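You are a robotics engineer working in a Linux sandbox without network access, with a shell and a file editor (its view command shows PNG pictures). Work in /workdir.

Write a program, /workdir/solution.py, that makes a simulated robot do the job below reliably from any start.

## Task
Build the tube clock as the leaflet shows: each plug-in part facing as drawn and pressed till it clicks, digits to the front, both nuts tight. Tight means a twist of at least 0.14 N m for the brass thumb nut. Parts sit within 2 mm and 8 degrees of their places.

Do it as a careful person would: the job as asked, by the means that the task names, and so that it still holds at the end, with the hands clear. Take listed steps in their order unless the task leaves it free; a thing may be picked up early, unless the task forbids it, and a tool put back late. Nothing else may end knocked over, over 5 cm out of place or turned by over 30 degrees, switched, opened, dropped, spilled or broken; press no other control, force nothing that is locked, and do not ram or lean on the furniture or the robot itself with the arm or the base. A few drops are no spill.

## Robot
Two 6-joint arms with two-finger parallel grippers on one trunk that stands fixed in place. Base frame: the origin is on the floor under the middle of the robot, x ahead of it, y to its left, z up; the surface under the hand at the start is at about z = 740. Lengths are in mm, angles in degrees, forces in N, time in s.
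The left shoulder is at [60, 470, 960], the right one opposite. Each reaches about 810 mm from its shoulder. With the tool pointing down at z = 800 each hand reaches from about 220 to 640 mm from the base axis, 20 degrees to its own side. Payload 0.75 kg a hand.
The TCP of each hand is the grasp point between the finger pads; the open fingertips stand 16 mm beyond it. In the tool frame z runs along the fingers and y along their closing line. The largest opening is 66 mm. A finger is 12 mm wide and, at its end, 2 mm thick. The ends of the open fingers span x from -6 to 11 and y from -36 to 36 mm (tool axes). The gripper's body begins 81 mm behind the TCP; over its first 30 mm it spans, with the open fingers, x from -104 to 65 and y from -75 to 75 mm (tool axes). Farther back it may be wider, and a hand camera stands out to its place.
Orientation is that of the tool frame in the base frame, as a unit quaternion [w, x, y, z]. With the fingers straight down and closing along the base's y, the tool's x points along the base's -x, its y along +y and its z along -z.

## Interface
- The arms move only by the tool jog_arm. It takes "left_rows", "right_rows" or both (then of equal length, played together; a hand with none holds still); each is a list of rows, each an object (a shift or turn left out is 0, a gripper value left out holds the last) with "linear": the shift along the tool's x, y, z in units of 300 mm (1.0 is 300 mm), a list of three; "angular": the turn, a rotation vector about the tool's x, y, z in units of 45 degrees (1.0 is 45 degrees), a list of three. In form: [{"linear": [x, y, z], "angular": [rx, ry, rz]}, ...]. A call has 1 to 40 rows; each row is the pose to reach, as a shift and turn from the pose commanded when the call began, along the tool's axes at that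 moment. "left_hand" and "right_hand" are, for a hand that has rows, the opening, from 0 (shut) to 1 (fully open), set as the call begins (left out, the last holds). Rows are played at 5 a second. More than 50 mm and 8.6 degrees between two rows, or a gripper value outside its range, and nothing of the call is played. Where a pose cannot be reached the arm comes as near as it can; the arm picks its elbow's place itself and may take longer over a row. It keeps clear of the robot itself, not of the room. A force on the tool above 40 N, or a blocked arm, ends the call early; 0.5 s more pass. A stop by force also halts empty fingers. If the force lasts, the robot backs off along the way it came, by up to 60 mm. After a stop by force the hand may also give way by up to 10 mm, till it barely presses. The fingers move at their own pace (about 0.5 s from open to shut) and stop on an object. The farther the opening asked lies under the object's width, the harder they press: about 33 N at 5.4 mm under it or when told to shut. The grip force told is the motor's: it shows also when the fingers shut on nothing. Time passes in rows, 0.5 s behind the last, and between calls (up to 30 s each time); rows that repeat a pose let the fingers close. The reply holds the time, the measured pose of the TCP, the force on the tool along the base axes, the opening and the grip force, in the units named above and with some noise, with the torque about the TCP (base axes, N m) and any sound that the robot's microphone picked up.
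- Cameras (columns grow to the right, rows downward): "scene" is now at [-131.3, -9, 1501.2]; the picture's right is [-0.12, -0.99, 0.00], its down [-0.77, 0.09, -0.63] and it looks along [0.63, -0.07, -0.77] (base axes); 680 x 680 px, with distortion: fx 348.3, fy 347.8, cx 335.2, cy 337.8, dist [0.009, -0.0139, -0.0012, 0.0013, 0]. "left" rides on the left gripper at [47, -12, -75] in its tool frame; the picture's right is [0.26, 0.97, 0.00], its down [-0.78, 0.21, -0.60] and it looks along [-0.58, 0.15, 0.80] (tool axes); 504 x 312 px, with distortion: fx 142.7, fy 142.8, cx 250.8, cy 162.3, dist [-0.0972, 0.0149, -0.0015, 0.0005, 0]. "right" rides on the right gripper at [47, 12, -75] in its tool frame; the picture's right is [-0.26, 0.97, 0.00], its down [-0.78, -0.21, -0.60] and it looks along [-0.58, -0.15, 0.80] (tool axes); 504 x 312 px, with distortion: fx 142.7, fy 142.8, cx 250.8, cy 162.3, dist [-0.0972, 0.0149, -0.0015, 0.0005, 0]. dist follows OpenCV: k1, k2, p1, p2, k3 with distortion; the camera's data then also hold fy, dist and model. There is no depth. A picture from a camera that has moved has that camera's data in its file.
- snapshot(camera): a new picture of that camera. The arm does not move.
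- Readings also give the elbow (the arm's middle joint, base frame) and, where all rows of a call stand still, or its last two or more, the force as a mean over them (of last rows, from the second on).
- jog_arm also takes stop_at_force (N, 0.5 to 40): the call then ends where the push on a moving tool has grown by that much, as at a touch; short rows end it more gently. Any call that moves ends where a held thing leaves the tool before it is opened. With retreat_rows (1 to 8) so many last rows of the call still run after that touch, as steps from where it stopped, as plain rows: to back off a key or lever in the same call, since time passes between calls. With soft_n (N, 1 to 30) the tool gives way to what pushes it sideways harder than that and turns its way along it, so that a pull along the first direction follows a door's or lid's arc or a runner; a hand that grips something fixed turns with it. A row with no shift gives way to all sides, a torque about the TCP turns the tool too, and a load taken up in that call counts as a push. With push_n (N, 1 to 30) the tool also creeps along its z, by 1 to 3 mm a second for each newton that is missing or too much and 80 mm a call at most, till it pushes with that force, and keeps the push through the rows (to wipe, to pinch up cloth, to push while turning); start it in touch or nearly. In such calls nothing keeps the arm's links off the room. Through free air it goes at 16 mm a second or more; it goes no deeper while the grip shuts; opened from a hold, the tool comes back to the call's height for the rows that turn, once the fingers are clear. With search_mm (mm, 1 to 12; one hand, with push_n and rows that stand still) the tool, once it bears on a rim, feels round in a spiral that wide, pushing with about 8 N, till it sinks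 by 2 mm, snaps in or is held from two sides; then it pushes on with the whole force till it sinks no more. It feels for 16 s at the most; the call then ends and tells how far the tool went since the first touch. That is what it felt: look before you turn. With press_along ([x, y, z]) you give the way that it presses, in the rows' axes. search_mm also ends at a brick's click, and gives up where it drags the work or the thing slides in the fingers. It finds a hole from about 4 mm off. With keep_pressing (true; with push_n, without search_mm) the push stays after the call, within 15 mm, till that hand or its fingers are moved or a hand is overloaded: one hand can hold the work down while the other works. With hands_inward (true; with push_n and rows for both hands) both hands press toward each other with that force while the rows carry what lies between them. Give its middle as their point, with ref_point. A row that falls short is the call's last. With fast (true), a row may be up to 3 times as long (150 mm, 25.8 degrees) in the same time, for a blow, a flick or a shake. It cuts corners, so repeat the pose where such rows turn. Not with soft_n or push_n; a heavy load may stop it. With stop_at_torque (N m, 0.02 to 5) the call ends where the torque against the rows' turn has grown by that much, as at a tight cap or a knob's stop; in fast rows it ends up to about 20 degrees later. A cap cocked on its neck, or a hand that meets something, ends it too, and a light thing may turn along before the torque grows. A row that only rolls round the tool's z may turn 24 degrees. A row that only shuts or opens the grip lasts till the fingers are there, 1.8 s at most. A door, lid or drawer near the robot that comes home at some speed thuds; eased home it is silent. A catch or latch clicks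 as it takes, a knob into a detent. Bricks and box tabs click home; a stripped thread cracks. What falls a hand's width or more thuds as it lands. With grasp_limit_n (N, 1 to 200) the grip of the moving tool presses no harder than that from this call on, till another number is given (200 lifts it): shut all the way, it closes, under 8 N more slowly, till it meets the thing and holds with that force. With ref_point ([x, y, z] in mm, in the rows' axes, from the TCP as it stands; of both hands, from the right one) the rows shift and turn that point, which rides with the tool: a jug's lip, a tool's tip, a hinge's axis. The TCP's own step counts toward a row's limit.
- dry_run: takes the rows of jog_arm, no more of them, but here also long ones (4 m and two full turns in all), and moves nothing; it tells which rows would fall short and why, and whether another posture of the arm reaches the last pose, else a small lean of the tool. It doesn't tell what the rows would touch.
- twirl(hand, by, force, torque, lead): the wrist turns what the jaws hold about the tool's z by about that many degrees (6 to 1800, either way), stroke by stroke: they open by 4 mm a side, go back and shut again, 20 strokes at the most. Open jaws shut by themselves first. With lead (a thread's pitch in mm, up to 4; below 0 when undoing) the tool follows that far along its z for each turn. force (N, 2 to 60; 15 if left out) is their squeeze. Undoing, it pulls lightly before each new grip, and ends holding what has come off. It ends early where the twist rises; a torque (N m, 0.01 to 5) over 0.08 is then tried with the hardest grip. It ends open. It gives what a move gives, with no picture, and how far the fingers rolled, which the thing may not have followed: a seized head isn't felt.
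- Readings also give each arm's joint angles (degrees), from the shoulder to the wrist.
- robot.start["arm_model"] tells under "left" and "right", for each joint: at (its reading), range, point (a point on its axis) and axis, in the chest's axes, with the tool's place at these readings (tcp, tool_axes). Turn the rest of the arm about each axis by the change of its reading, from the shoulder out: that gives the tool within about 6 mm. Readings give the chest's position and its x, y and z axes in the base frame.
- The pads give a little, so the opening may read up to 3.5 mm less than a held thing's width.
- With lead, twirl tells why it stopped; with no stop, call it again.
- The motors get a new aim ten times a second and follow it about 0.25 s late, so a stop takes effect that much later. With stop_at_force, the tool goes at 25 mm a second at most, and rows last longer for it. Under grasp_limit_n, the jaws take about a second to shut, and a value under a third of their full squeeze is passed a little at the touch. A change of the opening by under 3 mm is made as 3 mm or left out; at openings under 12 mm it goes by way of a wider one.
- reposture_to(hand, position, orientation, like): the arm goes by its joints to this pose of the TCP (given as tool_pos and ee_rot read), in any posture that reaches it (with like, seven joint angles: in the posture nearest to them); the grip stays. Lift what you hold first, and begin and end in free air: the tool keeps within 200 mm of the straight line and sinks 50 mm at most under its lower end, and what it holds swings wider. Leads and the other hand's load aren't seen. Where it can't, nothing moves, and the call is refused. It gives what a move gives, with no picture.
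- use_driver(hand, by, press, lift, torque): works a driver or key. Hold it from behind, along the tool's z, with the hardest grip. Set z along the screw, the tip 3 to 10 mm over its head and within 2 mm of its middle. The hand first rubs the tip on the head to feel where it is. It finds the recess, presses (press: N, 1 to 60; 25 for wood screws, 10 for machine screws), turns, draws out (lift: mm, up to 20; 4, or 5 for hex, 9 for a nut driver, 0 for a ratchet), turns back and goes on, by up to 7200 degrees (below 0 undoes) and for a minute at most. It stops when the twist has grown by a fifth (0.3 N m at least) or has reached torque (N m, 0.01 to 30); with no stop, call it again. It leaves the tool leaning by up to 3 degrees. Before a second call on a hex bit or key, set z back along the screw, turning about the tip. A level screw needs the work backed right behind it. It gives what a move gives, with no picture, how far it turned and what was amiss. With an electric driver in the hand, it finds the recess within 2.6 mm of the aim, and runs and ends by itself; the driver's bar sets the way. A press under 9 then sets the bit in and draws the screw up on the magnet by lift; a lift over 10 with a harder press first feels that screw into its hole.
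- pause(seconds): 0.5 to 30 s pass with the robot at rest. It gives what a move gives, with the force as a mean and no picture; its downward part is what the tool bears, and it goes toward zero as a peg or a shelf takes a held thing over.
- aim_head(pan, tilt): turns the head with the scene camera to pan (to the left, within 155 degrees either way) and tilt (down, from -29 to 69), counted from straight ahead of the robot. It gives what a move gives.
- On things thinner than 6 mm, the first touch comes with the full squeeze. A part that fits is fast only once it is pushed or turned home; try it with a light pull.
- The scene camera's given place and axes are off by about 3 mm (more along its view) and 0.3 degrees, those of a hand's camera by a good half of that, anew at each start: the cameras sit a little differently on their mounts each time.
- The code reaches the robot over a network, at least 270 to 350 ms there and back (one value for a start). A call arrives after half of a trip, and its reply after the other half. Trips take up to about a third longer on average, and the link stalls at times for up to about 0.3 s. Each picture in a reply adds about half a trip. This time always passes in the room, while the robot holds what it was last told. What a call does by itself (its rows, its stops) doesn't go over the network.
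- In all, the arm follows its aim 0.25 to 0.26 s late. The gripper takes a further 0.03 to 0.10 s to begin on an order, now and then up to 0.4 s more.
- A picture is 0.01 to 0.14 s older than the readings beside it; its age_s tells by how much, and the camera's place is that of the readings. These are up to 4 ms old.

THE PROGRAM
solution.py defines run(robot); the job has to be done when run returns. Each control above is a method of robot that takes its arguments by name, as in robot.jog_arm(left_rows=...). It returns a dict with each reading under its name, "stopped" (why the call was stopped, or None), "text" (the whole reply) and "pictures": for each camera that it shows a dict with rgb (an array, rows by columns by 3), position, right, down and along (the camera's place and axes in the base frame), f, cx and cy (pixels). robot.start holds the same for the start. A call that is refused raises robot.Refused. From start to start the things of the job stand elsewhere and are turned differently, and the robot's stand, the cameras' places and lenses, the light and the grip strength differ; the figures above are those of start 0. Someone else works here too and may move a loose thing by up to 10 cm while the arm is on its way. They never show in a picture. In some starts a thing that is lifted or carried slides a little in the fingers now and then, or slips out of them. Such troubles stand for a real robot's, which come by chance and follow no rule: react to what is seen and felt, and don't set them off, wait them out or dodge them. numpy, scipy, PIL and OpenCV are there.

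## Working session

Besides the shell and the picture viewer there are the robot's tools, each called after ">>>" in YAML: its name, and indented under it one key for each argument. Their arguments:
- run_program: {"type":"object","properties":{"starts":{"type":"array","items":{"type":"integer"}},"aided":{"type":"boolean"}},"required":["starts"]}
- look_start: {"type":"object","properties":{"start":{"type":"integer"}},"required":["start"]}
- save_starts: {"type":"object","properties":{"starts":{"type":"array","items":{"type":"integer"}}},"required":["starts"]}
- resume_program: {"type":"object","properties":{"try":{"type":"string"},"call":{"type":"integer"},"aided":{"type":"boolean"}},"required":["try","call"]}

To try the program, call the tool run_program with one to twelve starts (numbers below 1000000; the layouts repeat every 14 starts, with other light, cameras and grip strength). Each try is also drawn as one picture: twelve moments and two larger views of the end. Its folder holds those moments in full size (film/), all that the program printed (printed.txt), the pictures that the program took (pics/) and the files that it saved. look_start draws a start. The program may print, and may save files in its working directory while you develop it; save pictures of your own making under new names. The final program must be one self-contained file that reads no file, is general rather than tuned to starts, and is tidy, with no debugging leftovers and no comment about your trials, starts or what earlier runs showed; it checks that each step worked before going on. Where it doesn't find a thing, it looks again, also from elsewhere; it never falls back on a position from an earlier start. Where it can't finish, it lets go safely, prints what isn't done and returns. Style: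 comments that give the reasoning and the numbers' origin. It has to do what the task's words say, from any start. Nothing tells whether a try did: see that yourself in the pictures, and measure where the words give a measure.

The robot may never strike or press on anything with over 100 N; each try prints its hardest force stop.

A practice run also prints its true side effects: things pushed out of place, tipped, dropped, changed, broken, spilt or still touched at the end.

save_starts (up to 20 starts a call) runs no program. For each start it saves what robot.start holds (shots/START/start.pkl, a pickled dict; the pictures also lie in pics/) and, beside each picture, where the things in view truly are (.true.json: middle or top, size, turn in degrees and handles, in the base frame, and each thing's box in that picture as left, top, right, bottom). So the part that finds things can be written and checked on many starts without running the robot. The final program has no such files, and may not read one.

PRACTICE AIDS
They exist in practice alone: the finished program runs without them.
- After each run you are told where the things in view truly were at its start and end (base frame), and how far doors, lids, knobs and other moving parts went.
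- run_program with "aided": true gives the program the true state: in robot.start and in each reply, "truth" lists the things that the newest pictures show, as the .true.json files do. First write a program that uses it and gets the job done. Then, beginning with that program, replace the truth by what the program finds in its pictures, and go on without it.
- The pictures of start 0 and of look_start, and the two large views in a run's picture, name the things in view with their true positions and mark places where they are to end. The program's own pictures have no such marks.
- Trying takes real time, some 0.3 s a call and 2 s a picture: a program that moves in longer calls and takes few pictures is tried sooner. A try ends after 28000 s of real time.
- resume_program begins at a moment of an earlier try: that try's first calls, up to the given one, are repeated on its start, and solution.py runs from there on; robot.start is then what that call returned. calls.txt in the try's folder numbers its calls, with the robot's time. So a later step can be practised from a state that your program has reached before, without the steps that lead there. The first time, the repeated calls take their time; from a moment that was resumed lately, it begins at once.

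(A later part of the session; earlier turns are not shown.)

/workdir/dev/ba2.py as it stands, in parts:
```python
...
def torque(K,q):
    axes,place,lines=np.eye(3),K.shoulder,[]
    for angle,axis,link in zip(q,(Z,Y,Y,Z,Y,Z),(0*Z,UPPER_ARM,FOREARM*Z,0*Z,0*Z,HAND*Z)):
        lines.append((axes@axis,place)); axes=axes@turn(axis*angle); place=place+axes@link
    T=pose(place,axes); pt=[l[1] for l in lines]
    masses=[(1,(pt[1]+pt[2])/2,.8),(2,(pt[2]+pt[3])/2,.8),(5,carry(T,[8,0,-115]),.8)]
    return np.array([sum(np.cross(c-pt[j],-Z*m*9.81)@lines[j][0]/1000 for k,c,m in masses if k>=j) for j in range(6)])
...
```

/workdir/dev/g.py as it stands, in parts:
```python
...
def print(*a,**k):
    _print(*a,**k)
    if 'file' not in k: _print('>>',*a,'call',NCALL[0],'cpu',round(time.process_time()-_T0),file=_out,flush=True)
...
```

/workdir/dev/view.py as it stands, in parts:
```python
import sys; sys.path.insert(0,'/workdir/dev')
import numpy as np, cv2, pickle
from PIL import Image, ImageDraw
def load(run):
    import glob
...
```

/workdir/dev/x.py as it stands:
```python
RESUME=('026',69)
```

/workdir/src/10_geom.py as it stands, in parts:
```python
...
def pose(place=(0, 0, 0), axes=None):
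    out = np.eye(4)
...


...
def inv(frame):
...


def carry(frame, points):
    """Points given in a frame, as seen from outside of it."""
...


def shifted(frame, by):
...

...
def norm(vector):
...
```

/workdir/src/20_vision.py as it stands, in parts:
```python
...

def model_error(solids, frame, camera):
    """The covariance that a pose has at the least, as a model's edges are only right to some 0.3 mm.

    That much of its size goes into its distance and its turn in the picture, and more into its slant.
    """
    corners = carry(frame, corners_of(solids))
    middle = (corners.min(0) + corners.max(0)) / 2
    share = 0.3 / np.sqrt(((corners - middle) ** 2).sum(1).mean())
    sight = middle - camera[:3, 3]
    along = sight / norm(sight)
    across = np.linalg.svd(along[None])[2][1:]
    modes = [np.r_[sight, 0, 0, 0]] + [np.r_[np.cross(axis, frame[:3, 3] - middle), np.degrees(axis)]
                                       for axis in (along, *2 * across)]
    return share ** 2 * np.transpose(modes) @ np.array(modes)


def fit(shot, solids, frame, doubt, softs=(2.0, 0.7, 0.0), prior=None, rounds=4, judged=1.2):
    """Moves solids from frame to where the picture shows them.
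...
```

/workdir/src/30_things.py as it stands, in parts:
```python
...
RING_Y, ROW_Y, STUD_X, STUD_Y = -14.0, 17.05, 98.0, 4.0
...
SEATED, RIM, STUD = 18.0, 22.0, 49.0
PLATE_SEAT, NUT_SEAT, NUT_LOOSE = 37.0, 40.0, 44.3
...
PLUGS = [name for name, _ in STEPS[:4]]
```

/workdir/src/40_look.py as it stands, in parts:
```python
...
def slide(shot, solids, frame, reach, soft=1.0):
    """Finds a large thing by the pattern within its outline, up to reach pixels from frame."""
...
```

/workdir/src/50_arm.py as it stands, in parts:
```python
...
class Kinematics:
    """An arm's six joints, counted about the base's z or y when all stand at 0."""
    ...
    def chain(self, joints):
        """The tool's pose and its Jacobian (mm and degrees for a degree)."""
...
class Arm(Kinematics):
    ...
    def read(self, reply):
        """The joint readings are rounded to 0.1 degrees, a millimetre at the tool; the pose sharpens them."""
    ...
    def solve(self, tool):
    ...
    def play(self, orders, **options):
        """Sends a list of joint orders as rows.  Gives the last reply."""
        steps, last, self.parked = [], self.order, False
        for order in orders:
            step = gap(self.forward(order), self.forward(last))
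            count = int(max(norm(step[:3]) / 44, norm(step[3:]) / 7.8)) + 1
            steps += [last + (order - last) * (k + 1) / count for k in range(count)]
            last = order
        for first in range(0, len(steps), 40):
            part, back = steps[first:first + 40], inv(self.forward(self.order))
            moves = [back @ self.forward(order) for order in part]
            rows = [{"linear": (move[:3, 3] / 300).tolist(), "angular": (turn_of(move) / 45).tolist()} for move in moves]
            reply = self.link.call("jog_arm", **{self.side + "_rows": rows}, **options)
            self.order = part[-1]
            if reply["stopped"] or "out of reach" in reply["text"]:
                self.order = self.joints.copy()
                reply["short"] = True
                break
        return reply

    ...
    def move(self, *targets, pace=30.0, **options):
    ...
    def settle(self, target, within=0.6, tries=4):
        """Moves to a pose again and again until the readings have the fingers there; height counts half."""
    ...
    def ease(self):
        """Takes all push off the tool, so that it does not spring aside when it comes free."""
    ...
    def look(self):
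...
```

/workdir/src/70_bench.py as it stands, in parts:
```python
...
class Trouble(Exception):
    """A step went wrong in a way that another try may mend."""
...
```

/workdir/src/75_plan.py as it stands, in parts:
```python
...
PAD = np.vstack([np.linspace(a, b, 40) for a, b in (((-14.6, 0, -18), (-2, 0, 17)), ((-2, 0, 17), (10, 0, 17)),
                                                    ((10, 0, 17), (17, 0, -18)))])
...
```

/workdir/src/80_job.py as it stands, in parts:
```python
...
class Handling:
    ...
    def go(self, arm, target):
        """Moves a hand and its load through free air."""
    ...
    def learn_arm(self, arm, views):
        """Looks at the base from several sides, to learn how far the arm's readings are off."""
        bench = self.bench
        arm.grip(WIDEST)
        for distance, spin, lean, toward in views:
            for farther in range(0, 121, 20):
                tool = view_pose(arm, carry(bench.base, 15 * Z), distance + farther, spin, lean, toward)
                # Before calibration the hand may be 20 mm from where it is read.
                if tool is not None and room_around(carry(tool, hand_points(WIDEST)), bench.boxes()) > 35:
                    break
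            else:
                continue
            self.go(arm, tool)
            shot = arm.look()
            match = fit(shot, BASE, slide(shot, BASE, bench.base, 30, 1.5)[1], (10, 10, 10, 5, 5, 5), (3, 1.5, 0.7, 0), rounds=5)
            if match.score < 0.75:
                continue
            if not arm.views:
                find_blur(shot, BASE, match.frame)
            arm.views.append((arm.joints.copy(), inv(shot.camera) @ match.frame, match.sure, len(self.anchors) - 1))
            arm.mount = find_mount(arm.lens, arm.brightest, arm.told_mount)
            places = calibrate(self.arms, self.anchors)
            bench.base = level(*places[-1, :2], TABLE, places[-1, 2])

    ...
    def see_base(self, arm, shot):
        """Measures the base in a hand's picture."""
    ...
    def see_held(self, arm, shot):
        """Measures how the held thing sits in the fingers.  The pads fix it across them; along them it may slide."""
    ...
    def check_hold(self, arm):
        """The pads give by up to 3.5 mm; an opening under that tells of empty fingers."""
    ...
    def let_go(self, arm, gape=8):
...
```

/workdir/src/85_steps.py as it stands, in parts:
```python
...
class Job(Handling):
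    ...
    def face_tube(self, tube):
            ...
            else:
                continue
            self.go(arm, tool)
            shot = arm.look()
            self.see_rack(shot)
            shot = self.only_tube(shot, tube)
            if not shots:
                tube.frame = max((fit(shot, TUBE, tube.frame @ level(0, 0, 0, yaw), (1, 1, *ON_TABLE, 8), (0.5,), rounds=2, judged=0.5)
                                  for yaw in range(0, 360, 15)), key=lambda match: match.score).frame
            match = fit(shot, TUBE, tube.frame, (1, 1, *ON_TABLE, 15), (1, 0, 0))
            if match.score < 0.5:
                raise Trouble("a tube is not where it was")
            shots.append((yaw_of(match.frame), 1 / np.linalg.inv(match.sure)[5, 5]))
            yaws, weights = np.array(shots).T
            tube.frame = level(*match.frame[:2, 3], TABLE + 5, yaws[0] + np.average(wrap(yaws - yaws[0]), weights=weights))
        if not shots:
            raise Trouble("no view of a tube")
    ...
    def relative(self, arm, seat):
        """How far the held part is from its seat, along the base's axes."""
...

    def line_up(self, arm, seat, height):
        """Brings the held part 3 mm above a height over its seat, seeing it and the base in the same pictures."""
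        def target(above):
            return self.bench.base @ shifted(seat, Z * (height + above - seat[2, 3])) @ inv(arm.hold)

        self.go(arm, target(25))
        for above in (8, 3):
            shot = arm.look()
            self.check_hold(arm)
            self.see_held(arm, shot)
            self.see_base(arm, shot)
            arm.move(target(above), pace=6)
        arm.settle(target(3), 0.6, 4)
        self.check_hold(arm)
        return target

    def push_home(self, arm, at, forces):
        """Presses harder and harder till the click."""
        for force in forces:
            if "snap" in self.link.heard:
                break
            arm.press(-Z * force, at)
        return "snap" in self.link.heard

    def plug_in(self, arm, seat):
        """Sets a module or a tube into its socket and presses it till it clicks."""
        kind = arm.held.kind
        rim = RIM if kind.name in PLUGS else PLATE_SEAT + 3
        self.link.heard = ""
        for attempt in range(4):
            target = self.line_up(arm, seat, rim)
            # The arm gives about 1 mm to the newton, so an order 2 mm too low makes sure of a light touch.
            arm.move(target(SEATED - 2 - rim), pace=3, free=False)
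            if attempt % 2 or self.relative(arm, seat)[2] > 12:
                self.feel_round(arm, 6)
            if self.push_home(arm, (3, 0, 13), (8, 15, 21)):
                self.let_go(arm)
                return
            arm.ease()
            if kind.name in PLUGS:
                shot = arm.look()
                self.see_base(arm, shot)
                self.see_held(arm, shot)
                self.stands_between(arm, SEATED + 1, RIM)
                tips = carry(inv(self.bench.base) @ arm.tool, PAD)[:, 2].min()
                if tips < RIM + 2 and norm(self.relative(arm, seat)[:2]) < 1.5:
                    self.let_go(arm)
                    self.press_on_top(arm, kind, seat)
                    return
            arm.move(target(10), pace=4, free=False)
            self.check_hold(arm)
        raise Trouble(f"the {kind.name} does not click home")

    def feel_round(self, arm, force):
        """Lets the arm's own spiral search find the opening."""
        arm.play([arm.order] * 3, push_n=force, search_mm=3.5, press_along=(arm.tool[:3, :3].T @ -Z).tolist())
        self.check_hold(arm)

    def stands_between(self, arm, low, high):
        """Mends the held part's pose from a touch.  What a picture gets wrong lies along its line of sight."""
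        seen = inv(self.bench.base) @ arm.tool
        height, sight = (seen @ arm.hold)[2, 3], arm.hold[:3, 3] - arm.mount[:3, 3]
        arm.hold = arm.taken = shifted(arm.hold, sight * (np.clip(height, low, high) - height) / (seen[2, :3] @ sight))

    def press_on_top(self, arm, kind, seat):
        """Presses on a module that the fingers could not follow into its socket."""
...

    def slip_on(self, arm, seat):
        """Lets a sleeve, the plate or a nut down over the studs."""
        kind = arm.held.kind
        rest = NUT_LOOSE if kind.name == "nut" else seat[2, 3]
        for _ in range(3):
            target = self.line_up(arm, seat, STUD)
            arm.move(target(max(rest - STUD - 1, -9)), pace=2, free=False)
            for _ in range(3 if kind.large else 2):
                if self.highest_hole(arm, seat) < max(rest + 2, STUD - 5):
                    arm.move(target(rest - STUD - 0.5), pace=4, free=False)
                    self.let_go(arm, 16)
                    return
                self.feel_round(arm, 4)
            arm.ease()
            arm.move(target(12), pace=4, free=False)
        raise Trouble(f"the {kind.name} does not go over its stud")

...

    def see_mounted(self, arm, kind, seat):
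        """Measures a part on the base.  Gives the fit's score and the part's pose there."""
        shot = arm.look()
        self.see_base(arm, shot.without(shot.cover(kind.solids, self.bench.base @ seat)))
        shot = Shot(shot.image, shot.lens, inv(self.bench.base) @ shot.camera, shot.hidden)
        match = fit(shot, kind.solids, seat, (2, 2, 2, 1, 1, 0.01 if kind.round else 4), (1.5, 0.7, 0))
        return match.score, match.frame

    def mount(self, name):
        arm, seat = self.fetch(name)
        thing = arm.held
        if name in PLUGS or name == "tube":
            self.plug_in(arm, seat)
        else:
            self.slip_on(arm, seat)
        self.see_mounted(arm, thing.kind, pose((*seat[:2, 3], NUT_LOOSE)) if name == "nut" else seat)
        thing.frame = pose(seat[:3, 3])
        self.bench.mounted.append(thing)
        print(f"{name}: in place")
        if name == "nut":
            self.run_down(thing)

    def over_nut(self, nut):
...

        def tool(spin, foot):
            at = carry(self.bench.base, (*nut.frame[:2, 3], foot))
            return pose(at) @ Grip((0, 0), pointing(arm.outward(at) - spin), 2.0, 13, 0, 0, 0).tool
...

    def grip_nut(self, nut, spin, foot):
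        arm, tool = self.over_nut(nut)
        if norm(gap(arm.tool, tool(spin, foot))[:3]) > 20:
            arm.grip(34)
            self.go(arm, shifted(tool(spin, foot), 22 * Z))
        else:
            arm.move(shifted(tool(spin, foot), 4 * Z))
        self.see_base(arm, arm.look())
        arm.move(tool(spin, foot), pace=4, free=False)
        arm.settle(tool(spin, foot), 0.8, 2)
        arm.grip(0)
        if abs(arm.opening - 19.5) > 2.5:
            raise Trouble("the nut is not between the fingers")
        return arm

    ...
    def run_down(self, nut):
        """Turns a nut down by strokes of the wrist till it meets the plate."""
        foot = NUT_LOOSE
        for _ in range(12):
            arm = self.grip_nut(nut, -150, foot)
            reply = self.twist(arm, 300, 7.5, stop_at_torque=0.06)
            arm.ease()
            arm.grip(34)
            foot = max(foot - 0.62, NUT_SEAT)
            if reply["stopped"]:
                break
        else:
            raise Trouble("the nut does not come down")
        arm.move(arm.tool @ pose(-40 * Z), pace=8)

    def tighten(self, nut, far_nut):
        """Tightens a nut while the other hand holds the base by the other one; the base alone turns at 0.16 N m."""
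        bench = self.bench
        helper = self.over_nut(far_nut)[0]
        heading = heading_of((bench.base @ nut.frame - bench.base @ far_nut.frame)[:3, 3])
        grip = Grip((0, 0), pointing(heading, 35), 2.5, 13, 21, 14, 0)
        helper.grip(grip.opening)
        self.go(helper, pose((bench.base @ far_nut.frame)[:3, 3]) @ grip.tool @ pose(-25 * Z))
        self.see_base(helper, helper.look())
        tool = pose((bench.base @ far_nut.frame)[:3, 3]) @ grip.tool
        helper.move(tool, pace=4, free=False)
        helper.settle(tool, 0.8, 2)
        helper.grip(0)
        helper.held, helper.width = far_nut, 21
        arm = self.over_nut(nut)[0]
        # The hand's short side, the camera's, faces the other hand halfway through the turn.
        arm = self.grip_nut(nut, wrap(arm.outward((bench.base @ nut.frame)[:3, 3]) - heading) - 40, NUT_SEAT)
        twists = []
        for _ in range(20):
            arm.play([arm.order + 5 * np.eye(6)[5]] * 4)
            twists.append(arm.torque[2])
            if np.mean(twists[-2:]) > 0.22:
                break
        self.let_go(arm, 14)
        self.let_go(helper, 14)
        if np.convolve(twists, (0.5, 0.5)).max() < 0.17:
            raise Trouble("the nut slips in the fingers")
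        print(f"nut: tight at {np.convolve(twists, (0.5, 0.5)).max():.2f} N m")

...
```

View /workdir/v/b.png

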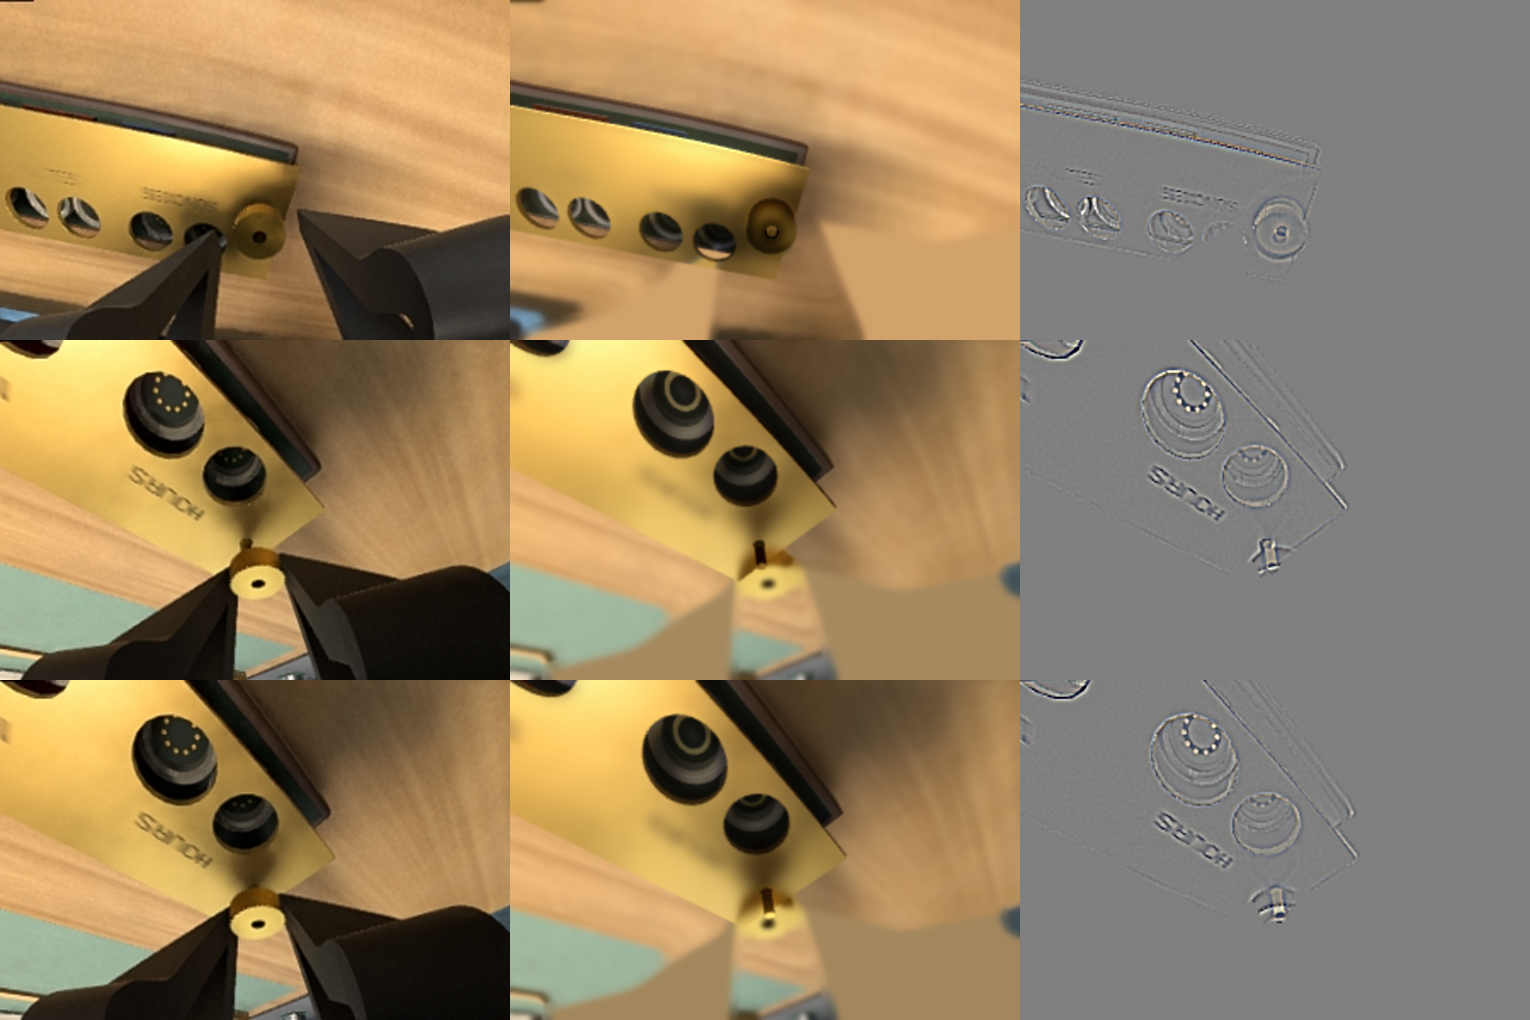

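View /workdir/v/a.png

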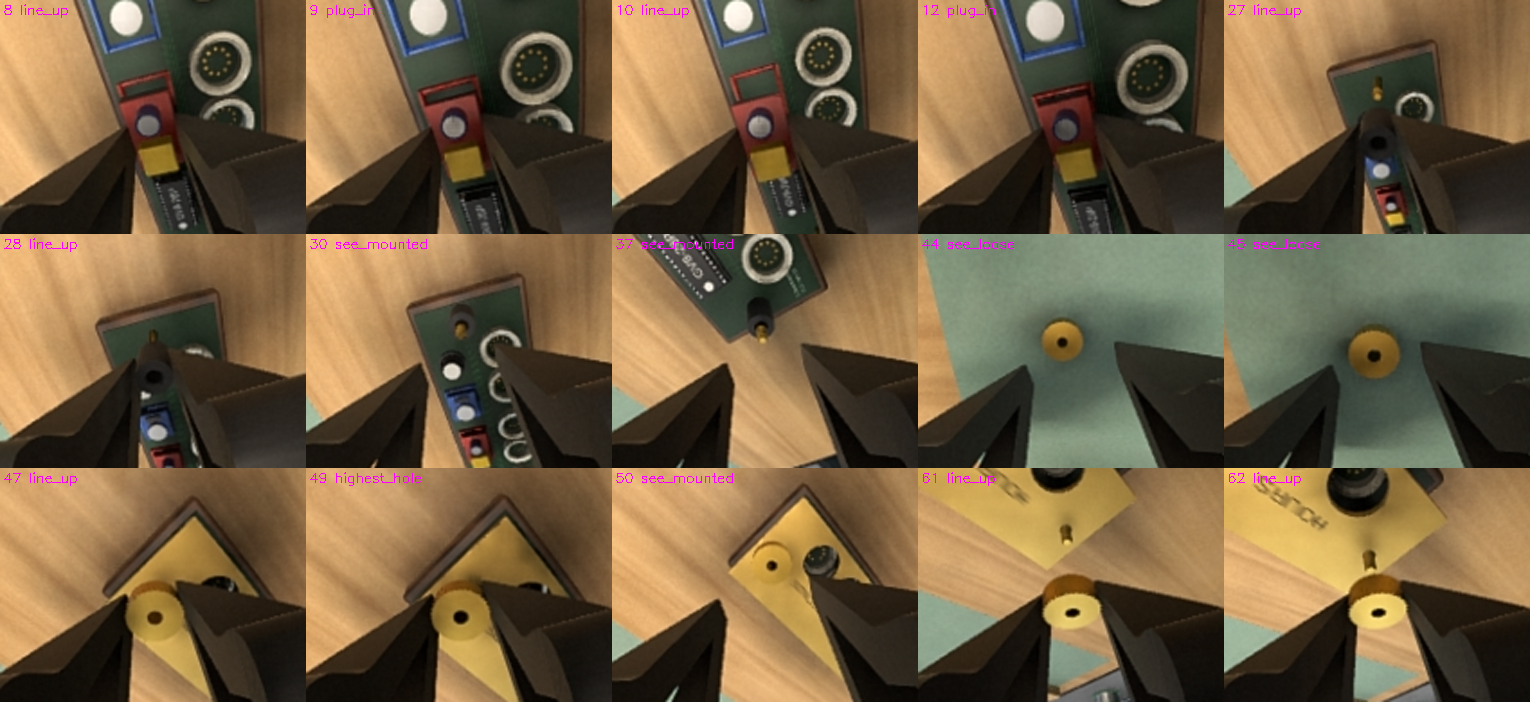

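```bash
cd /workdir; python - <<'E'
import pickle,numpy as np
np.set_printoptions(suppress=True,precision=2,linewidth=200)
M=pickle.load(open('runs/028_start0/moves.pkl','rb'))
for m in M[18:34]: print(m[1],'short',m[3],'way',m[4].astype(int),'sag',m[6],'slack',m[7])
p='src/50_arm.py'; s=open(p).read()
s=s.replace('''            if reply["stopped"] or "out of reach" in reply["text"]:''','''            # After a stop, and after a call that pushes, the robot takes the measured pose as its order.
            if reply["stopped"] or "push_n" in options or "out of reach" in reply["text"]:''')
open(p,'w').write(s)

p='src/85_steps.py'; s=open(p).read()
a=s.index("    def plug_in(self"); b=s.index("    def feel_round")
s=s[:a]+'''    def plug_in(self, arm, seat):
        """Sets a module or a tube into its socket and presses it till it clicks."""
        kind = arm.held.kind
        self.link.heard = ""
        for attempt in range(4):
            if kind.name in PLUGS:
                self.enter(arm, seat, RIM, attempt % 2)
            elif not self.enter(arm, seat, PLATE_SEAT + 3, attempt % 2, RIM - 1):
                continue
            if not self.push_home(arm, (3, 0, 13), (8, 15)):
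                # On a rim, a harder push would only tip the part in the fingers.
                arm.ease()
                self.see_both(arm)
                if kind.name in PLUGS:
                    self.stands_between(arm, SEATED + 1, RIM)
                    if norm(self.relative(arm, seat)[:2]) > 1.5:
                        continue
                    if carry(inv(self.bench.base) @ arm.tool, PAD)[:, 2].min() < RIM + 1:
                        self.let_go(arm)
                        return self.press_on_top(arm, kind, seat)
                if not self.push_home(arm, (3, 0, 13), (20, 26)):
                    continue
            return self.let_go(arm)
        raise Trouble(f"the {kind.name} does not click home")

    def enter(self, arm, seat, mouth, feeling, rest=None):
        """Takes the held part into an opening at that height, and on down to rest.  Tells whether it went in.

        An order to go on down slides a part that stands on the rim outward by 0.4 of the way, so the first
        step is short.
        """
        self.line_up(arm, seat, mouth)
        arm.move(self.over_seat(arm, seat, mouth - (2.5 if rest is None else 4)), pace=2, free=False)
        if feeling:
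            self.feel_round(arm)
        if rest is None:
            return True
        for _ in range(3):
            if self.highest_hole(arm, seat) < mouth - 3:
                arm.move(self.over_seat(arm, seat, rest), pace=4, free=False)
                if self.highest_hole(arm, seat) < rest + 3:
                    return True
            self.feel_round(arm)
        return False

'''+s[b:]
s=s.replace("def feel_round(self, arm, force):","def feel_round(self, arm):").replace("push_n=force, search_mm=3.5, press_along=(arm.tool[:3, :3].T @ -Z).tolist())\n        self.check_hold(arm)","push_n=4, search_mm=3.5, press_along=(arm.tool[:3, :3].T @ -Z).tolist())\n        self.check_hold(arm)\n        arm.ease()")
a=s.index("    def line_up(self"); b=s.index("    def push_home")
s=s[:a]+'''    def over_seat(self, arm, seat, height):
        """The tool's pose that has the held part's foot at that height over its seat."""
        return self.bench.base @ pose((*seat[:2, 3], height), seat) @ inv(arm.hold)

    def see_both(self, arm):
        shot = arm.look()
        self.see_held(arm, shot)
        self.see_base(arm, shot)

    def line_up(self, arm, seat, height):
        """Brings the held part 3 mm above a height over its seat, seeing it and the base in the same pictures."""
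        if norm(self.relative(arm, seat)[:2]) > 10:
            self.go(arm, self.over_seat(arm, seat, height + 25))
        else:
            arm.ease()
            arm.move(shifted(arm.tool, Z * (height + 10 - seat[2, 3] - self.relative(arm, seat)[2])), pace=4, free=False)
        for above in (8, 3):
            self.check_hold(arm)
            self.see_both(arm)
            arm.move(self.over_seat(arm, seat, height + above), pace=6)
        arm.settle(self.over_seat(arm, seat, height + 3), 0.5, 4)
        self.check_hold(arm)

'''+s[b:]
a=s.index("    def slip_on(self"); b=s.index("    def see_mounted")
s=s[:a]+'''    def slip_on(self, arm, seat):
        """Lets a sleeve, the plate or a nut down over the studs."""
        kind = arm.held.kind
        for _ in range(3):
            if self.enter(arm, seat, STUD, False, (NUT_LOOSE if kind.name == "nut" else seat[2, 3]) - 1):
                return self.let_go(arm, 16)
        raise Trouble(f"the {kind.name} does not go over its stud")

    def highest_hole(self, arm, seat):
        """How high the held part's foot is; the plate's is taken at the stud that holds it up most."""
        self.check_hold(arm)
        self.see_both(arm)
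        holes = [(side * STUD_X, STUD_Y, 0) for side in (1, -1)] if arm.held.kind.large else [(0, 0, 0)]
        return carry(inv(self.bench.base) @ arm.tool @ arm.hold, holes)[:, 2].max()

'''+s[b:]
s=s.replace('''        self.see_mounted(arm, thing.kind, pose((*seat[:2, 3], NUT_LOOSE)) if name == "nut" else seat)
        thing.frame = pose(seat[:3, 3])
''','''        thing.frame = pose((*seat[:2, 3], NUT_LOOSE if name == "nut" else seat[2, 3]))
        self.see_mounted(arm, thing.kind, thing.frame)
''')
s=s.replace('''        foot = NUT_LOOSE
        for _ in range(12):
            arm = self.grip_nut(nut, -150, foot)''','''        for _ in range(12):
            arm = self.grip_nut(nut, -150)''').replace('''            foot = max(foot - 0.62, NUT_SEAT)
''','''            nut.frame[2, 3] = max(nut.frame[2, 3] - 0.62, NUT_SEAT)
''')
s=s.replace('''        def tool(spin, foot):
            at = carry(self.bench.base, (*nut.frame[:2, 3], foot))''','''        def tool(spin):
            at = carry(self.bench.base, nut.frame[:3, 3])''').replace("def grip_nut(self, nut, spin, foot)","def grip_nut(self, nut, spin)").replace("tool(spin, foot)","tool(spin)").replace("- heading) - 40, NUT_SEAT)","- heading) - 40)")
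open(p,'w').write(s)

p='src/80_job.py'; s=open(p).read()
s=s.replace('''        if match.score < 0.75:
            known = slide(shot, model, known, 40, 1.5)[1]
            match = fit(shot, model, known, (10, 10, 1.5, 0.3, 0.3, 8), (3, 1.5, 0.7, 0))
        if match.score < 0.65 or match.shown < 0.1:''','''        if match.score < 0.7:
            known = slide(shot, model, known, 40, 1.5)[1]
            match = max(match, fit(shot, model, known, (10, 10, 1.5, 0.3, 0.3, 8), (3, 1.5, 0.7, 0)), key=score_of)
        if match.score < 0.55 or match.shown < 0.1:''').replace("key=lambda match: match.score","key=score_of")
open(p,'w').write(s)
p='src/20_vision.py'; s=open(p).read()
s=s.replace("def model_error(","def score_of(match):\n    return match.score\n\n\ndef model_error(")
open(p,'w').write(s)
E
sed -i "s/key=lambda match: match.score/key=score_of/" src/85_steps.py
echo "RESUME=('028',400)" > dev/x.py; dev/build.sh dev/g.py dev/x.py; ls runs/028_start0 | tr '\n' ' '; tail -2 runs/028_start0/calls.txt; head -2 runs/028_start0/calls.txt
```

```text
109 short [-0.13 -0.06 -0.03  0.11  0.21 -0.23] way [ 0 -1 -1  0  1  0] sag [ 0.07 -0.32  0.05 -0.17 -0.34  0.06] slack [0.09 0.85 0.28 0.23 0.21 0.23]
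110 short [-0.17 -0.23  0.21  0.67 -0.1  -0.23] way [ 1  1 -1  1  1 -1] sag [ 0.07 -0.35  0.05 -0.17 -0.28  0.06] slack [0.09 0.86 0.28 0.23 0.23 0.23]
111 short [ 0.15 -0.34  0.1  -0.15  0.37  0.14] way [-1  1  1  1 -1 -1] sag [-0.1  -0.56  0.23  0.42 -0.37 -0.13] slack [0.09 0.85 0.28 0.26 0.22 0.24]
113 short [ 0.12  0.02  0.17  0.15 -0.17  0.03] way [ 0  1  1 -1 -1  0] sag [-0.02 -0.73  0.28  0.35 -0.19 -0.07] slack [0.06 0.85 0.29 0.26 0.18 0.24]
115 short [ 0.09  0.18 -0.33  0.35 -0.04 -0.1 ] way [-1  1  1 -1 -1 -1] sag [-0.02 -0.73  0.34  0.41 -0.25 -0.07] slack [0.06 0.85 0.3  0.23 0.19 0.24]
116 short [ 0.05  0.19 -0.26 -0.16 -0.15 -0.09] way [ 1  1 -1  1  0 -1] sag [ 0.02 -0.66  0.25  0.51 -0.26 -0.1 ] slack [0.06 0.85 0.29 0.19 0.2  0.24]
117 short [-0.09  0.19 -0.26  0.16  0.24 -0.08] way [ 1  1 -1 -1 -1 -1] sag [ 0.04 -0.61  0.18  0.47 -0.26 -0.13] slack [0.06 0.85 0.32 0.17 0.2  0.24]
125 short [ 0.02  0.11 -0.31 -0.13  0.27  0.31] way [ 0 -1  1 -1 -1 -1] sag [ 0.01 -0.56  0.13  0.51 -0.21 -0.15] slack [0.06 0.85 0.34 0.15 0.19 0.24]
126 short [ 0.04 -0.33  0.45 -0.11 -0.2  -0.3 ] way [ 0  1 -1 -1 -1  1] sag [ 0.01 -0.51  0.06  0.48 -0.15 -0.08] slack [0.06 0.82 0.32 0.16 0.18 0.24]
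128 short [ 0.    0.31 -0.14 -0.07  0.14  0.02] way [-1  1  1 -1 -1 -1] sag [ 0.01 -0.59  0.15  0.45 -0.19 -0.16] slack [0.06 0.79 0.28 0.17 0.18 0.19]
130 short [ 0.01 -0.1   0.13 -0.12 -0.26  0.11] way [ 1  1 -1 -1  1  1] sag [ 0.02 -0.49  0.12  0.44 -0.16 -0.16] slack [0.06 0.81 0.28 0.17 0.18 0.19]
141 short [-0.05  0.22 -0.28 -0.17  0.5  -0.29] way [-1 -1 -1 -1  1  0] sag [ 0.02 -0.52  0.15  0.4  -0.23 -0.13] slack [0.06 0.81 0.27 0.17 0.15 0.2 ]
144 short [-0.02  0.23 -0.28 -0.24  0.38  0.1 ] way [-1  1  1  1 -1 -1] sag [-0.01 -0.41  0.06  0.34 -0.09 -0.13] slack [0.06 0.78 0.28 0.18 0.19 0.2 ]
145 short [ 0.02  0.03 -0.11 -0.03 -0.03  0.09] way [ 0  1 -1 -1  1  1] sag [-0.02 -0.3  -0.04  0.25  0.02 -0.1 ] slack [0.06 0.8  0.26 0.15 0.17 0.2 ]
153 short [ 0.12  0.44 -0.19 -0.56  0.1   0.14] way [-1 -1  1 -1 -1  1] sag [-0.02 -0.29 -0.07  0.24  0.01 -0.08] slack [0.06 0.8  0.27 0.15 0.17 0.21]
155 short [-0.22 -0.27 -0.15 -0.18 -0.08  0.02] way [ 1  1  1 -1 -1 -1] sag [ 0.09  0.1  -0.22 -0.22  0.08  0.02] slack [0.06 0.79 0.27 0.16 0.17 0.21]
calls.txt film film.png lenses.pkl log.pkl moves.pkl out.txt pics printed.txt solution.py state151.pkl state178.pkl state207.pkl state231.pkl state258.pkl state285.pkl state400.pkl state69.pkl state98.pkl 425 1076.3 s jog_arm
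426 1076.6 s snapshot
1 4.7 s jog_arm
2 7.9 s jog_arm
```

```bash
cd /workdir/dev; export OMP_NUM_THREADS=1 OPENBLAS_NUM_THREADS=1; cat > mv.py <<'E'
from common import *
from ba2 import torque
def moves(run): return pickle.load(open(glob.glob(f'/workdir/runs/{run}*')[0]+'/moves.pkl','rb'))
def analyse(M,side,uses):
    K=Kinematics((60,470 if side=='left' else -470,960)); M=[m for m in M if m[0]==side]
    q=np.array([m[2] for m in M]); way=np.array([m[4] for m in M]); off=np.array([m[3]+m[6]+m[4]*m[7] for m in M])  # order - reached
    for use in uses:
        A=[];
        for qq,w in zip(q,way):
            T,J=K.chain(qq); p=T[:3,3]-K.shoulder
            B=np.eye(6); B[:3,3:]=np.radians(np.cross(np.eye(3),p)).T
            cols=[np.diag(w)]
            if 'c' in use: cols.append(np.eye(6))
            if 'E' in use: cols.append(np.linalg.solve(J,B))
            if 'g' in use: cols.append(np.diag(torque(K,qq)))
            if 'l' in use: cols.append(np.diag(abs(torque(K,qq))*w))
            A.append(np.hstack(cols))
        A=np.array(A); ok=(way!=0); x=np.linalg.lstsq(np.vstack([A[ok],np.eye(A.shape[2])*1e-2]),np.r_[off[ok],np.zeros(A.shape[2])],rcond=None)[0]; r=np.where(ok,off-A@x,np.nan)
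        print(side,len(M),use,'rms',np.sqrt(np.nanmean(r**2,0))); print('     ',*x.reshape(-1,6))
    print('  now',np.sqrt(np.mean([m[3]**2 for m in M],0)))
if __name__=='__main__':
    M=moves('026'); M=[m for m in M if m[1]<=69]+[m for m in moves('028') if m[1]<132]
    analyse(M,'right',['c','E','cE','gE','cgE','glE'])
    analyse([m for m in moves('028') if 135<m[1]<251],'right',['c','E','g','gE','glE'])
    analyse([m for m in moves('028') if 251<m[1]],'right',['c','E','g','gl'])
E
python mv.py
```

```text
right 54 c rms [0.11 0.44 0.52 0.39 0.32 0.28]
      [0.02 0.66 0.16 0.15 0.07 0.17] [ 0.06 -0.57  0.35  0.18 -0.38 -0.02]
right 54 E rms [0.18 0.4  0.42 0.38 0.28 0.35]
      [-0.02  0.66  0.21  0.14  0.1   0.1 ] [-0.78 -1.22  0.59  0.11  0.11  0.12]
right 54 cE rms [0.1  0.35 0.3  0.12 0.2  0.18]
      [0.02 0.73 0.26 0.17 0.11 0.16] [ 0.07 -1.23 -0.61 -0.11  0.14  0.15] [-0.92 -2.04 -0.56 -0.7   0.93  0.07]
right 54 gE rms [0.09 0.23 0.3  0.11 0.21 0.15]
      [0.04 0.83 0.25 0.16 0.1  0.16] [-1.19 -1.68 -0.12 -0.86  0.93  0.06] [-0.   -0.18 -0.17 -0.36 -0.42 -2.5 ]
right 54 cgE rms [0.09 0.23 0.3  0.11 0.21 0.15]
      [0.04 0.85 0.25 0.16 0.11 0.18] [ 0.04  0.22 -0.52  0.06  0.11  0.03] [-1.02 -1.8  -0.62 -0.86  0.87  0.04] [-0.   -0.2  -0.01 -0.31 -0.07 -3.89]
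right 54 glE rms [0.09 0.23 0.3  0.11 0.21 0.15]
      [0.04 0.5  1.33 0.16 0.15 0.18] [-1.27 -1.6  -0.21 -0.83  0.9   0.05] [ 0.   -0.17 -0.17 -0.4  -0.67 -1.38] [-0.    0.04 -0.34 -0.11 -0.75 -6.37]
  now [0.17 0.47 0.53 0.41 0.36 0.35]
right 47 c rms [0.11 0.2  0.15 0.47 0.22 0.33]
      [0.05 0.77 0.35 0.35 0.16 0.34] [ 0.02 -0.23 -0.15 -0.37  0.09  0.31]
right 47 E rms [0.1  0.27 0.21 0.39 0.23 0.24]
      [0.04 0.72 0.33 0.3  0.15 0.28] [ 0.24 -0.43  1.65 -0.38 -0.14  0.05]
right 47 g rms [0.11 0.19 0.15 0.57 0.23 0.44]
      [0.05 0.78 0.34 0.33 0.16 0.27] [ 0.   -0.03 -0.05 -7.49 -0.98 21.72]
right 47 gE rms [0.1  0.15 0.16 0.14 0.18 0.16]
      [0.03 0.79 0.33 0.12 0.17 0.18] [-0.78 -1.62  2.62 -1.09  0.65  0.08] [-0.   -0.12 -0.21  1.59  0.68  1.8 ]
right 47 glE rms [0.1  0.13 0.16 0.13 0.18 0.16]
      [0.03 0.29 0.57 0.16 0.13 0.18] [-0.6  -1.6   2.4  -1.09  0.64  0.09] [-0.   -0.13 -0.2   1.85  0.53  2.43] [ 0.    0.07 -0.08 -1.87  0.4  -7.32]
  now [0.13 0.23 0.19 0.41 0.23 0.25]
right 62 c rms [0.14 0.58 0.72 0.5  0.42 0.58]
      [0.08 0.85 0.37 0.31 0.26 0.23] [-0.07 -0.38  0.03 -0.48 -0.03  0.34]
right 62 E rms [0.14 0.44 0.61 0.45 0.42 0.56]
      [0.05 0.89 0.41 0.22 0.22 0.31] [-2.68  1.55  1.76 -0.2  -0.15 -0.44]
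right 62 g rms [0.15 0.54 0.72 0.61 0.33 0.61]
      [0.09 0.86 0.37 0.15 0.29 0.1 ] [ 0.   -0.06  0.02 -2.71 -2.22 88.92]
right 62 gl rms [0.15 0.46 0.71 0.61 0.29 0.6 ]
      [ 0.09 -1.1  -0.71  0.16  0.07  0.16] [-0.   -0.07  0.04 -2.72 -2.53 88.17] [  0.     0.26   0.35  -0.26   2.2  -31.48]
  now [0.1  0.35 0.45 0.38 0.27 0.38]
```

```bash
cd /workdir; cat > solution.py <<'E'
import numpy as np
out=open('out.txt','w')
def run(robot):
    def show(tag,r,full=False):
        print(tag,r['t'],r['right_tool_pos'],r['right_ee_rot'],r['right_wrist_force'],r['stopped'],file=out)
        if full: print([l for l in r['text'].split('\n') if not l.startswith(('left','chest','head','right_'))],[k for k in r if not k.startswith(('left','right'))],file=out)
    Z={'linear':[0,0,0]}
    show('start',robot.start)
    show('search',robot.jog_arm(right_rows=[Z]*3,push_n=6,search_mm=3.5),True)
    show('still',robot.jog_arm(right_rows=[Z]*3))
    show('push1',robot.jog_arm(right_rows=[Z]*8,push_n=1),True)
    show('still',robot.jog_arm(right_rows=[Z]*3))
    show('stop',robot.jog_arm(right_rows=[{'linear':[0,0,-k/300]} for k in range(1,6)],stop_at_force=.5),True)
    show('still',robot.jog_arm(right_rows=[Z]*3))
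    r=robot.jog_arm(right_rows=[{'linear':[0,0,-k*10/300]} for k in range(1,9)]+[{'linear':[0,0,-80/300]}]*3); show('up',r)
    for k in range(2):
        try:
            r=robot.reposture_to(hand='right',position=r['right_tool_pos'],orientation=r['right_ee_rot'],like=r['right_joint angles']); show('repo',r,True)
        except robot.Refused as e: print(e,file=out)
        r=robot.jog_arm(right_rows=[Z]*3); show('still',r)
    r=robot.dry_run(right_rows=[Z]); print(r['text'],file=out)
    r=robot.dry_run(right_rows=[{'linear':[0,0,-3]}]); print(r['text'],file=out)
    out.flush()
E
```

```text
(no output)
```

>>> resume_program:
  try: "028_start0"
  call: 131

```text
start 0: the program ran to its end; ended at 389 s after 13 calls; force stops 0; side effects: tc power is still touched; picture: runs/029_start0/film.png
truly, at the start (base frame, mm): clock base middle [434.0, -39.0, 764.0], turned -152.0 degrees; gold cover plate middle [605.0, -13.0, 753.0], turned -89.0 degrees; black sleeve middle [588.0, -219.0, 749.0], turned 28.0 degrees; black sleeve middle [484.0, -231.0, 749.0], turned 68.0 degrees; controller chip middle [504.0, -191.0, 744.0], turned 167.0 degrees; red power module middle [443.0, -223.0, 748.0], turned -167.0 degrees; blue timer module middle [395.0, -189.0, 746.0], turned -110.0 degrees; round buzzer middle [355.0, -350.0, 746.0], turned 79.0 degrees; brass thumb nut middle [548.0, -293.0, 746.0], turned -114.0 degrees; brass thumb nut middle [641.0, -191.0, 746.0], turned -85.0 degrees; digit tube middle [571.0, 261.0, 778.0], turned -89.0 degrees; digit tube middle [565.0, 216.0, 778.0], turned -111.0 degrees; digit tube middle [559.0, 170.0, 778.0], turned -72.0 degrees; digit tube middle [622.0, 255.0, 778.0], turned -102.0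 degrees; digit tube middle [616.0, 209.0, 778.0], turned -85.0 degrees; digit tube middle [610.0, 163.0, 778.0], turned -125.0 degrees
truly, at the end (base frame, mm): clock base middle [295.0, -30.0, 764.0], turned -90.0 degrees; gold cover plate middle [605.0, -13.0, 753.0], turned -89.0 degrees; black sleeve middle [484.0, -231.0, 749.0], turned 68.0 degrees; controller chip middle [312.0, 25.0, 762.0], turned -90.0 degrees; red power module middle [308.0, -31.0, 827.0], turned -89.0 degrees; blue timer module middle [395.0, -189.0, 746.0], turned -110.0 degrees; round buzzer middle [355.0, -350.0, 746.0], turned 79.0 degrees; brass thumb nut middle [641.0, -191.0, 746.0], turned -85.0 degrees; digit tube middle [571.0, 261.0, 778.0], turned -89.0 degrees; digit tube middle [565.0, 216.0, 778.0], turned -111.0 degrees; digit tube middle [559.0, 170.0, 778.0], turned -72.0 degrees; digit tube middle [622.0, 255.0, 778.0], turned -102.0 degrees; digit tube middle [616.0, 209.0, 778.0], turned -85.0 degrees; digit tube middle [610.0, 163.0, 778.0], turned -125.0 degrees; cover rest middle [605.0, -13.0, 746.0], turned -91.0 degrees; green solder spool middle [542.0, 390.0, 754.0], turned -75.0 degrees
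```

```bash
cd /workdir; cat runs/029*/out.txt
```

```text
start 354.6 [318.2, -21.8, 777.7] [0.026, 0.712, -0.701, 0.028] [-2.1, -1.3, 3.4] None
search 372.4 [316.8, -26.9, 776.7] [0.009, 0.713, -0.701, 0.02] [-0.1, 4.7, 4.9] None
['t: 372.4', "right joints allow a turn about the tool's z of: [200.0, -140.0]", 'the right tool went since the first touch: [-1.8, -6.2, -0.8]'] ['stopped', 'text', 't', 'the right tool went since the first touch', 'chest position', 'chest axes', 'head pan, tilt', 'pictures']
still 373.8 [316.8, -27.3, 776.7] [0.01, 0.713, -0.701, 0.02] [-0.6, 2.8, 5.5] None
push1 376.2 [316.4, -28.7, 776.9] [0.013, 0.717, -0.697, 0.02] [0.5, 3.8, 2.7] None
['t: 376.2', "right joints allow a turn about the tool's z of: [200.0, -140.0]"] ['stopped', 'text', 't', 'chest position', 'chest axes', 'head pan, tilt', 'pictures']
still 377.6 [316.3, -29.0, 776.9] [0.015, 0.717, -0.697, 0.02] [-0.9, 4.0, 3.7] None
stop 378.9 [316.3, -29.1, 777.2] [0.015, 0.717, -0.697, 0.02] [-0.6, -1.5, 2.5] stopped in row 2 (right hand): the force on the tool changed by as much as was asked; the commanded pose now lies on the row's line, as far along as the tool got
['t: 378.9', "right joints allow a turn about the tool's z of: [200.0, -140.0]", "stopped in row 2 (right hand): the force on the tool changed by as much as was asked; the commanded pose now lies on the row's line, as far along as the tool got"] ['stopped', 'text', 't', 'chest position', 'chest axes', 'head pan, tilt', 'stopped in row 2 (right hand)', 'pictures']
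still 380.3 [316.4, -28.9, 777.4] [0.015, 0.717, -0.697, 0.02] [-0.6, -2.3, 1.9] None
up 383.3 [313.9, -30.4, 844.3] [0.028, 0.716, -0.697, 0.025] [-0.2, 0.4, -2.8] None
repo 384.4 [313.5, -31.3, 841.3] [0.032, 0.715, -0.697, 0.026] [-0.5, 0.0, 1.2] None
['t: 384.4'] ['stopped', 'text', 't', 'chest position', 'chest axes', 'head pan, tilt', 'pictures']
still 385.8 [313.4, -31.5, 840.9] [0.032, 0.715, -0.697, 0.026] [0.1, -0.2, 1.2] None
repo 386.8 [312.6, -33.0, 837.2] [0.037, 0.715, -0.697, 0.028] [-0.5, -1.4, 0.8] None
['t: 386.8'] ['stopped', 'text', 't', 'chest position', 'chest axes', 'head pan, tilt', 'pictures']
still 388.2 [312.4, -33.2, 836.6] [0.037, 0.715, -0.697, 0.028] [-0.4, -1.6, 1.1] None
every row is in reach
right hand would fall short: row 1 (row 1: the arm is stretched; short by 695.0 mm and 0.0 degrees; no clear posture reaches the last pose from here)
```

```bash
cd /workdir/dev; export OMP_NUM_THREADS=1 OPENBLAS_NUM_THREADS=1; cat > mv2.py <<'E'
from mv import *
M=[m for m in moves('026') if m[1]<=69]+moves('028')
def sim(side,g=-.9,q0=.02,q1=.003,sc=(.08,.12,.14,.11,.16,.15),resets=(132,135,251,310,397),e0=(3,.6),es=(2,.4),verbose=False,sl=(.05,.8,.3,.15,.13,.16)):
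    K=Kinematics((60,470 if side=='left' else -470,960)); sl=np.array(sl); sc=np.array(sc)
    x=np.r_[np.zeros(6),0,-.5,-.6,0,0,0,sl]; P=np.diag(np.r_[np.zeros(6),[.1,.4,.4,.1,.1,.1],.2*sl]**2); R=[]; last=-1; first=True
    for m in M:
        if m[0]!=side: continue
        q,way=m[2],m[4]; off=m[3]+m[6]+way*m[7]; T,J=K.chain(q); p=T[:3,3]-K.shoulder
        B=np.eye(6); B[:3,3:]=np.radians(np.cross(np.eye(3),p)).T
        if first or (side=='right' and any(last<r<=m[1] for r in resets)):
            a,b=e0 if first else es; Bi=np.linalg.inv(B); P[:6]=0; P[:,:6]=0; P[:6,:6]=Bi@np.diag([a*a]*3+[b*b]*3)@Bi.T
            x[:6]=0
            if first: x[:6]=-Bi@J@(x[6:12]+np.r_[0,g*np.sin(np.radians(q[1]+11)),0,0,0,0])*0
            first=False
        last=m[1]; P[6:12,6:12]+=np.eye(6)*(q0+q1*min(m[5],30))**2
        H=np.c_[np.linalg.solve(J,B),np.eye(6),np.diag(way)]; r=off-H@x-np.r_[0,g*np.sin(np.radians(q[1]+11)),0,0,0,0]; ok=way!=0
        R.append((m[5],norm((J@(r*ok))[:3]),norm((J@(m[3]*ok))[:3]),norm((J@(r*ok))[:2]),norm((J@(m[3]*ok))[:2])))
        H=H[ok]; G=P@H.T@np.linalg.inv(H@P@H.T+np.diag(sc[ok]**2)); x+=G@r[ok]; P-=G@H@P
    R=np.array(R); out=[np.sqrt((R[(R[:,0]>=a)&(R[:,0]<b),1:]**2).mean(0)) for a,b in ((0,3),(3,15),(15,999))]
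    if verbose: print(x.reshape(3,6))
    return out
print(*sim('right',verbose=True))
for kw in (dict(g=0),dict(g=-1.2),dict(q0=.04),dict(q0=.01),dict(q1=.001),dict(q1=.006),dict(es=(4,.8)),dict(sc=[.1]*6),dict(sc=(.08,.2,.2,.11,.16,.15))): print(kw,*sim('right',**kw))
E
python mv2.py
```

```text
[[-6.14  2.45  4.33 -0.94  0.22 -0.68]
 [-0.13 -0.08 -0.28  0.15 -0.66  0.12]
 [ 0.05  0.83  0.34  0.15  0.16  0.15]]
[2.15 2.46 1.23 1.34] [4.05 2.64 2.14 2.01] [3.41 4.2  1.91 2.23]
{'g': 0} [2.66 2.46 1.34 1.34] [4.11 2.64 2.16 2.01] [4.13 4.2  1.99 2.23]
{'g': -1.2} [2.1  2.46 1.21 1.34] [4.07 2.64 2.15 2.01] [3.41 4.2  1.9  2.23]
{'q0': 0.04} [2.16 2.46 1.21 1.34] [3.9  2.64 2.13 2.01] [3.39 4.2  1.93 2.23]
{'q0': 0.01} [2.15 2.46 1.24 1.34] [4.13 2.64 2.15 2.01] [3.42 4.2  1.9  2.23]
{'q1': 0.001} [2.11 2.46 1.22 1.34] [4.2  2.64 2.18 2.01] [3.35 4.2  1.87 2.23]
{'q1': 0.006} [2.22 2.46 1.25 1.34] [3.95 2.64 2.16 2.01] [3.51 4.2  1.97 2.23]
{'es': (4, 0.8)} [2.14 2.46 1.22 1.34] [4.18 2.64 2.11 2.01] [3.29 4.2  1.88 2.23]
{'sc': [0.1, 0.1, 0.1, 0.1, 0.1, 0.1]} [2.16 2.46 1.22 1.34] [4.07 2.64 2.13 2.01] [3.46 4.2  1.95 2.23]
{'sc': (0.08, 0.2, 0.2, 0.11, 0.16, 0.15)} [2.16 2.46 1.25 1.34] [4.29 2.64 2.22 2.01] [3.52 4.2  1.9  2.23]
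```

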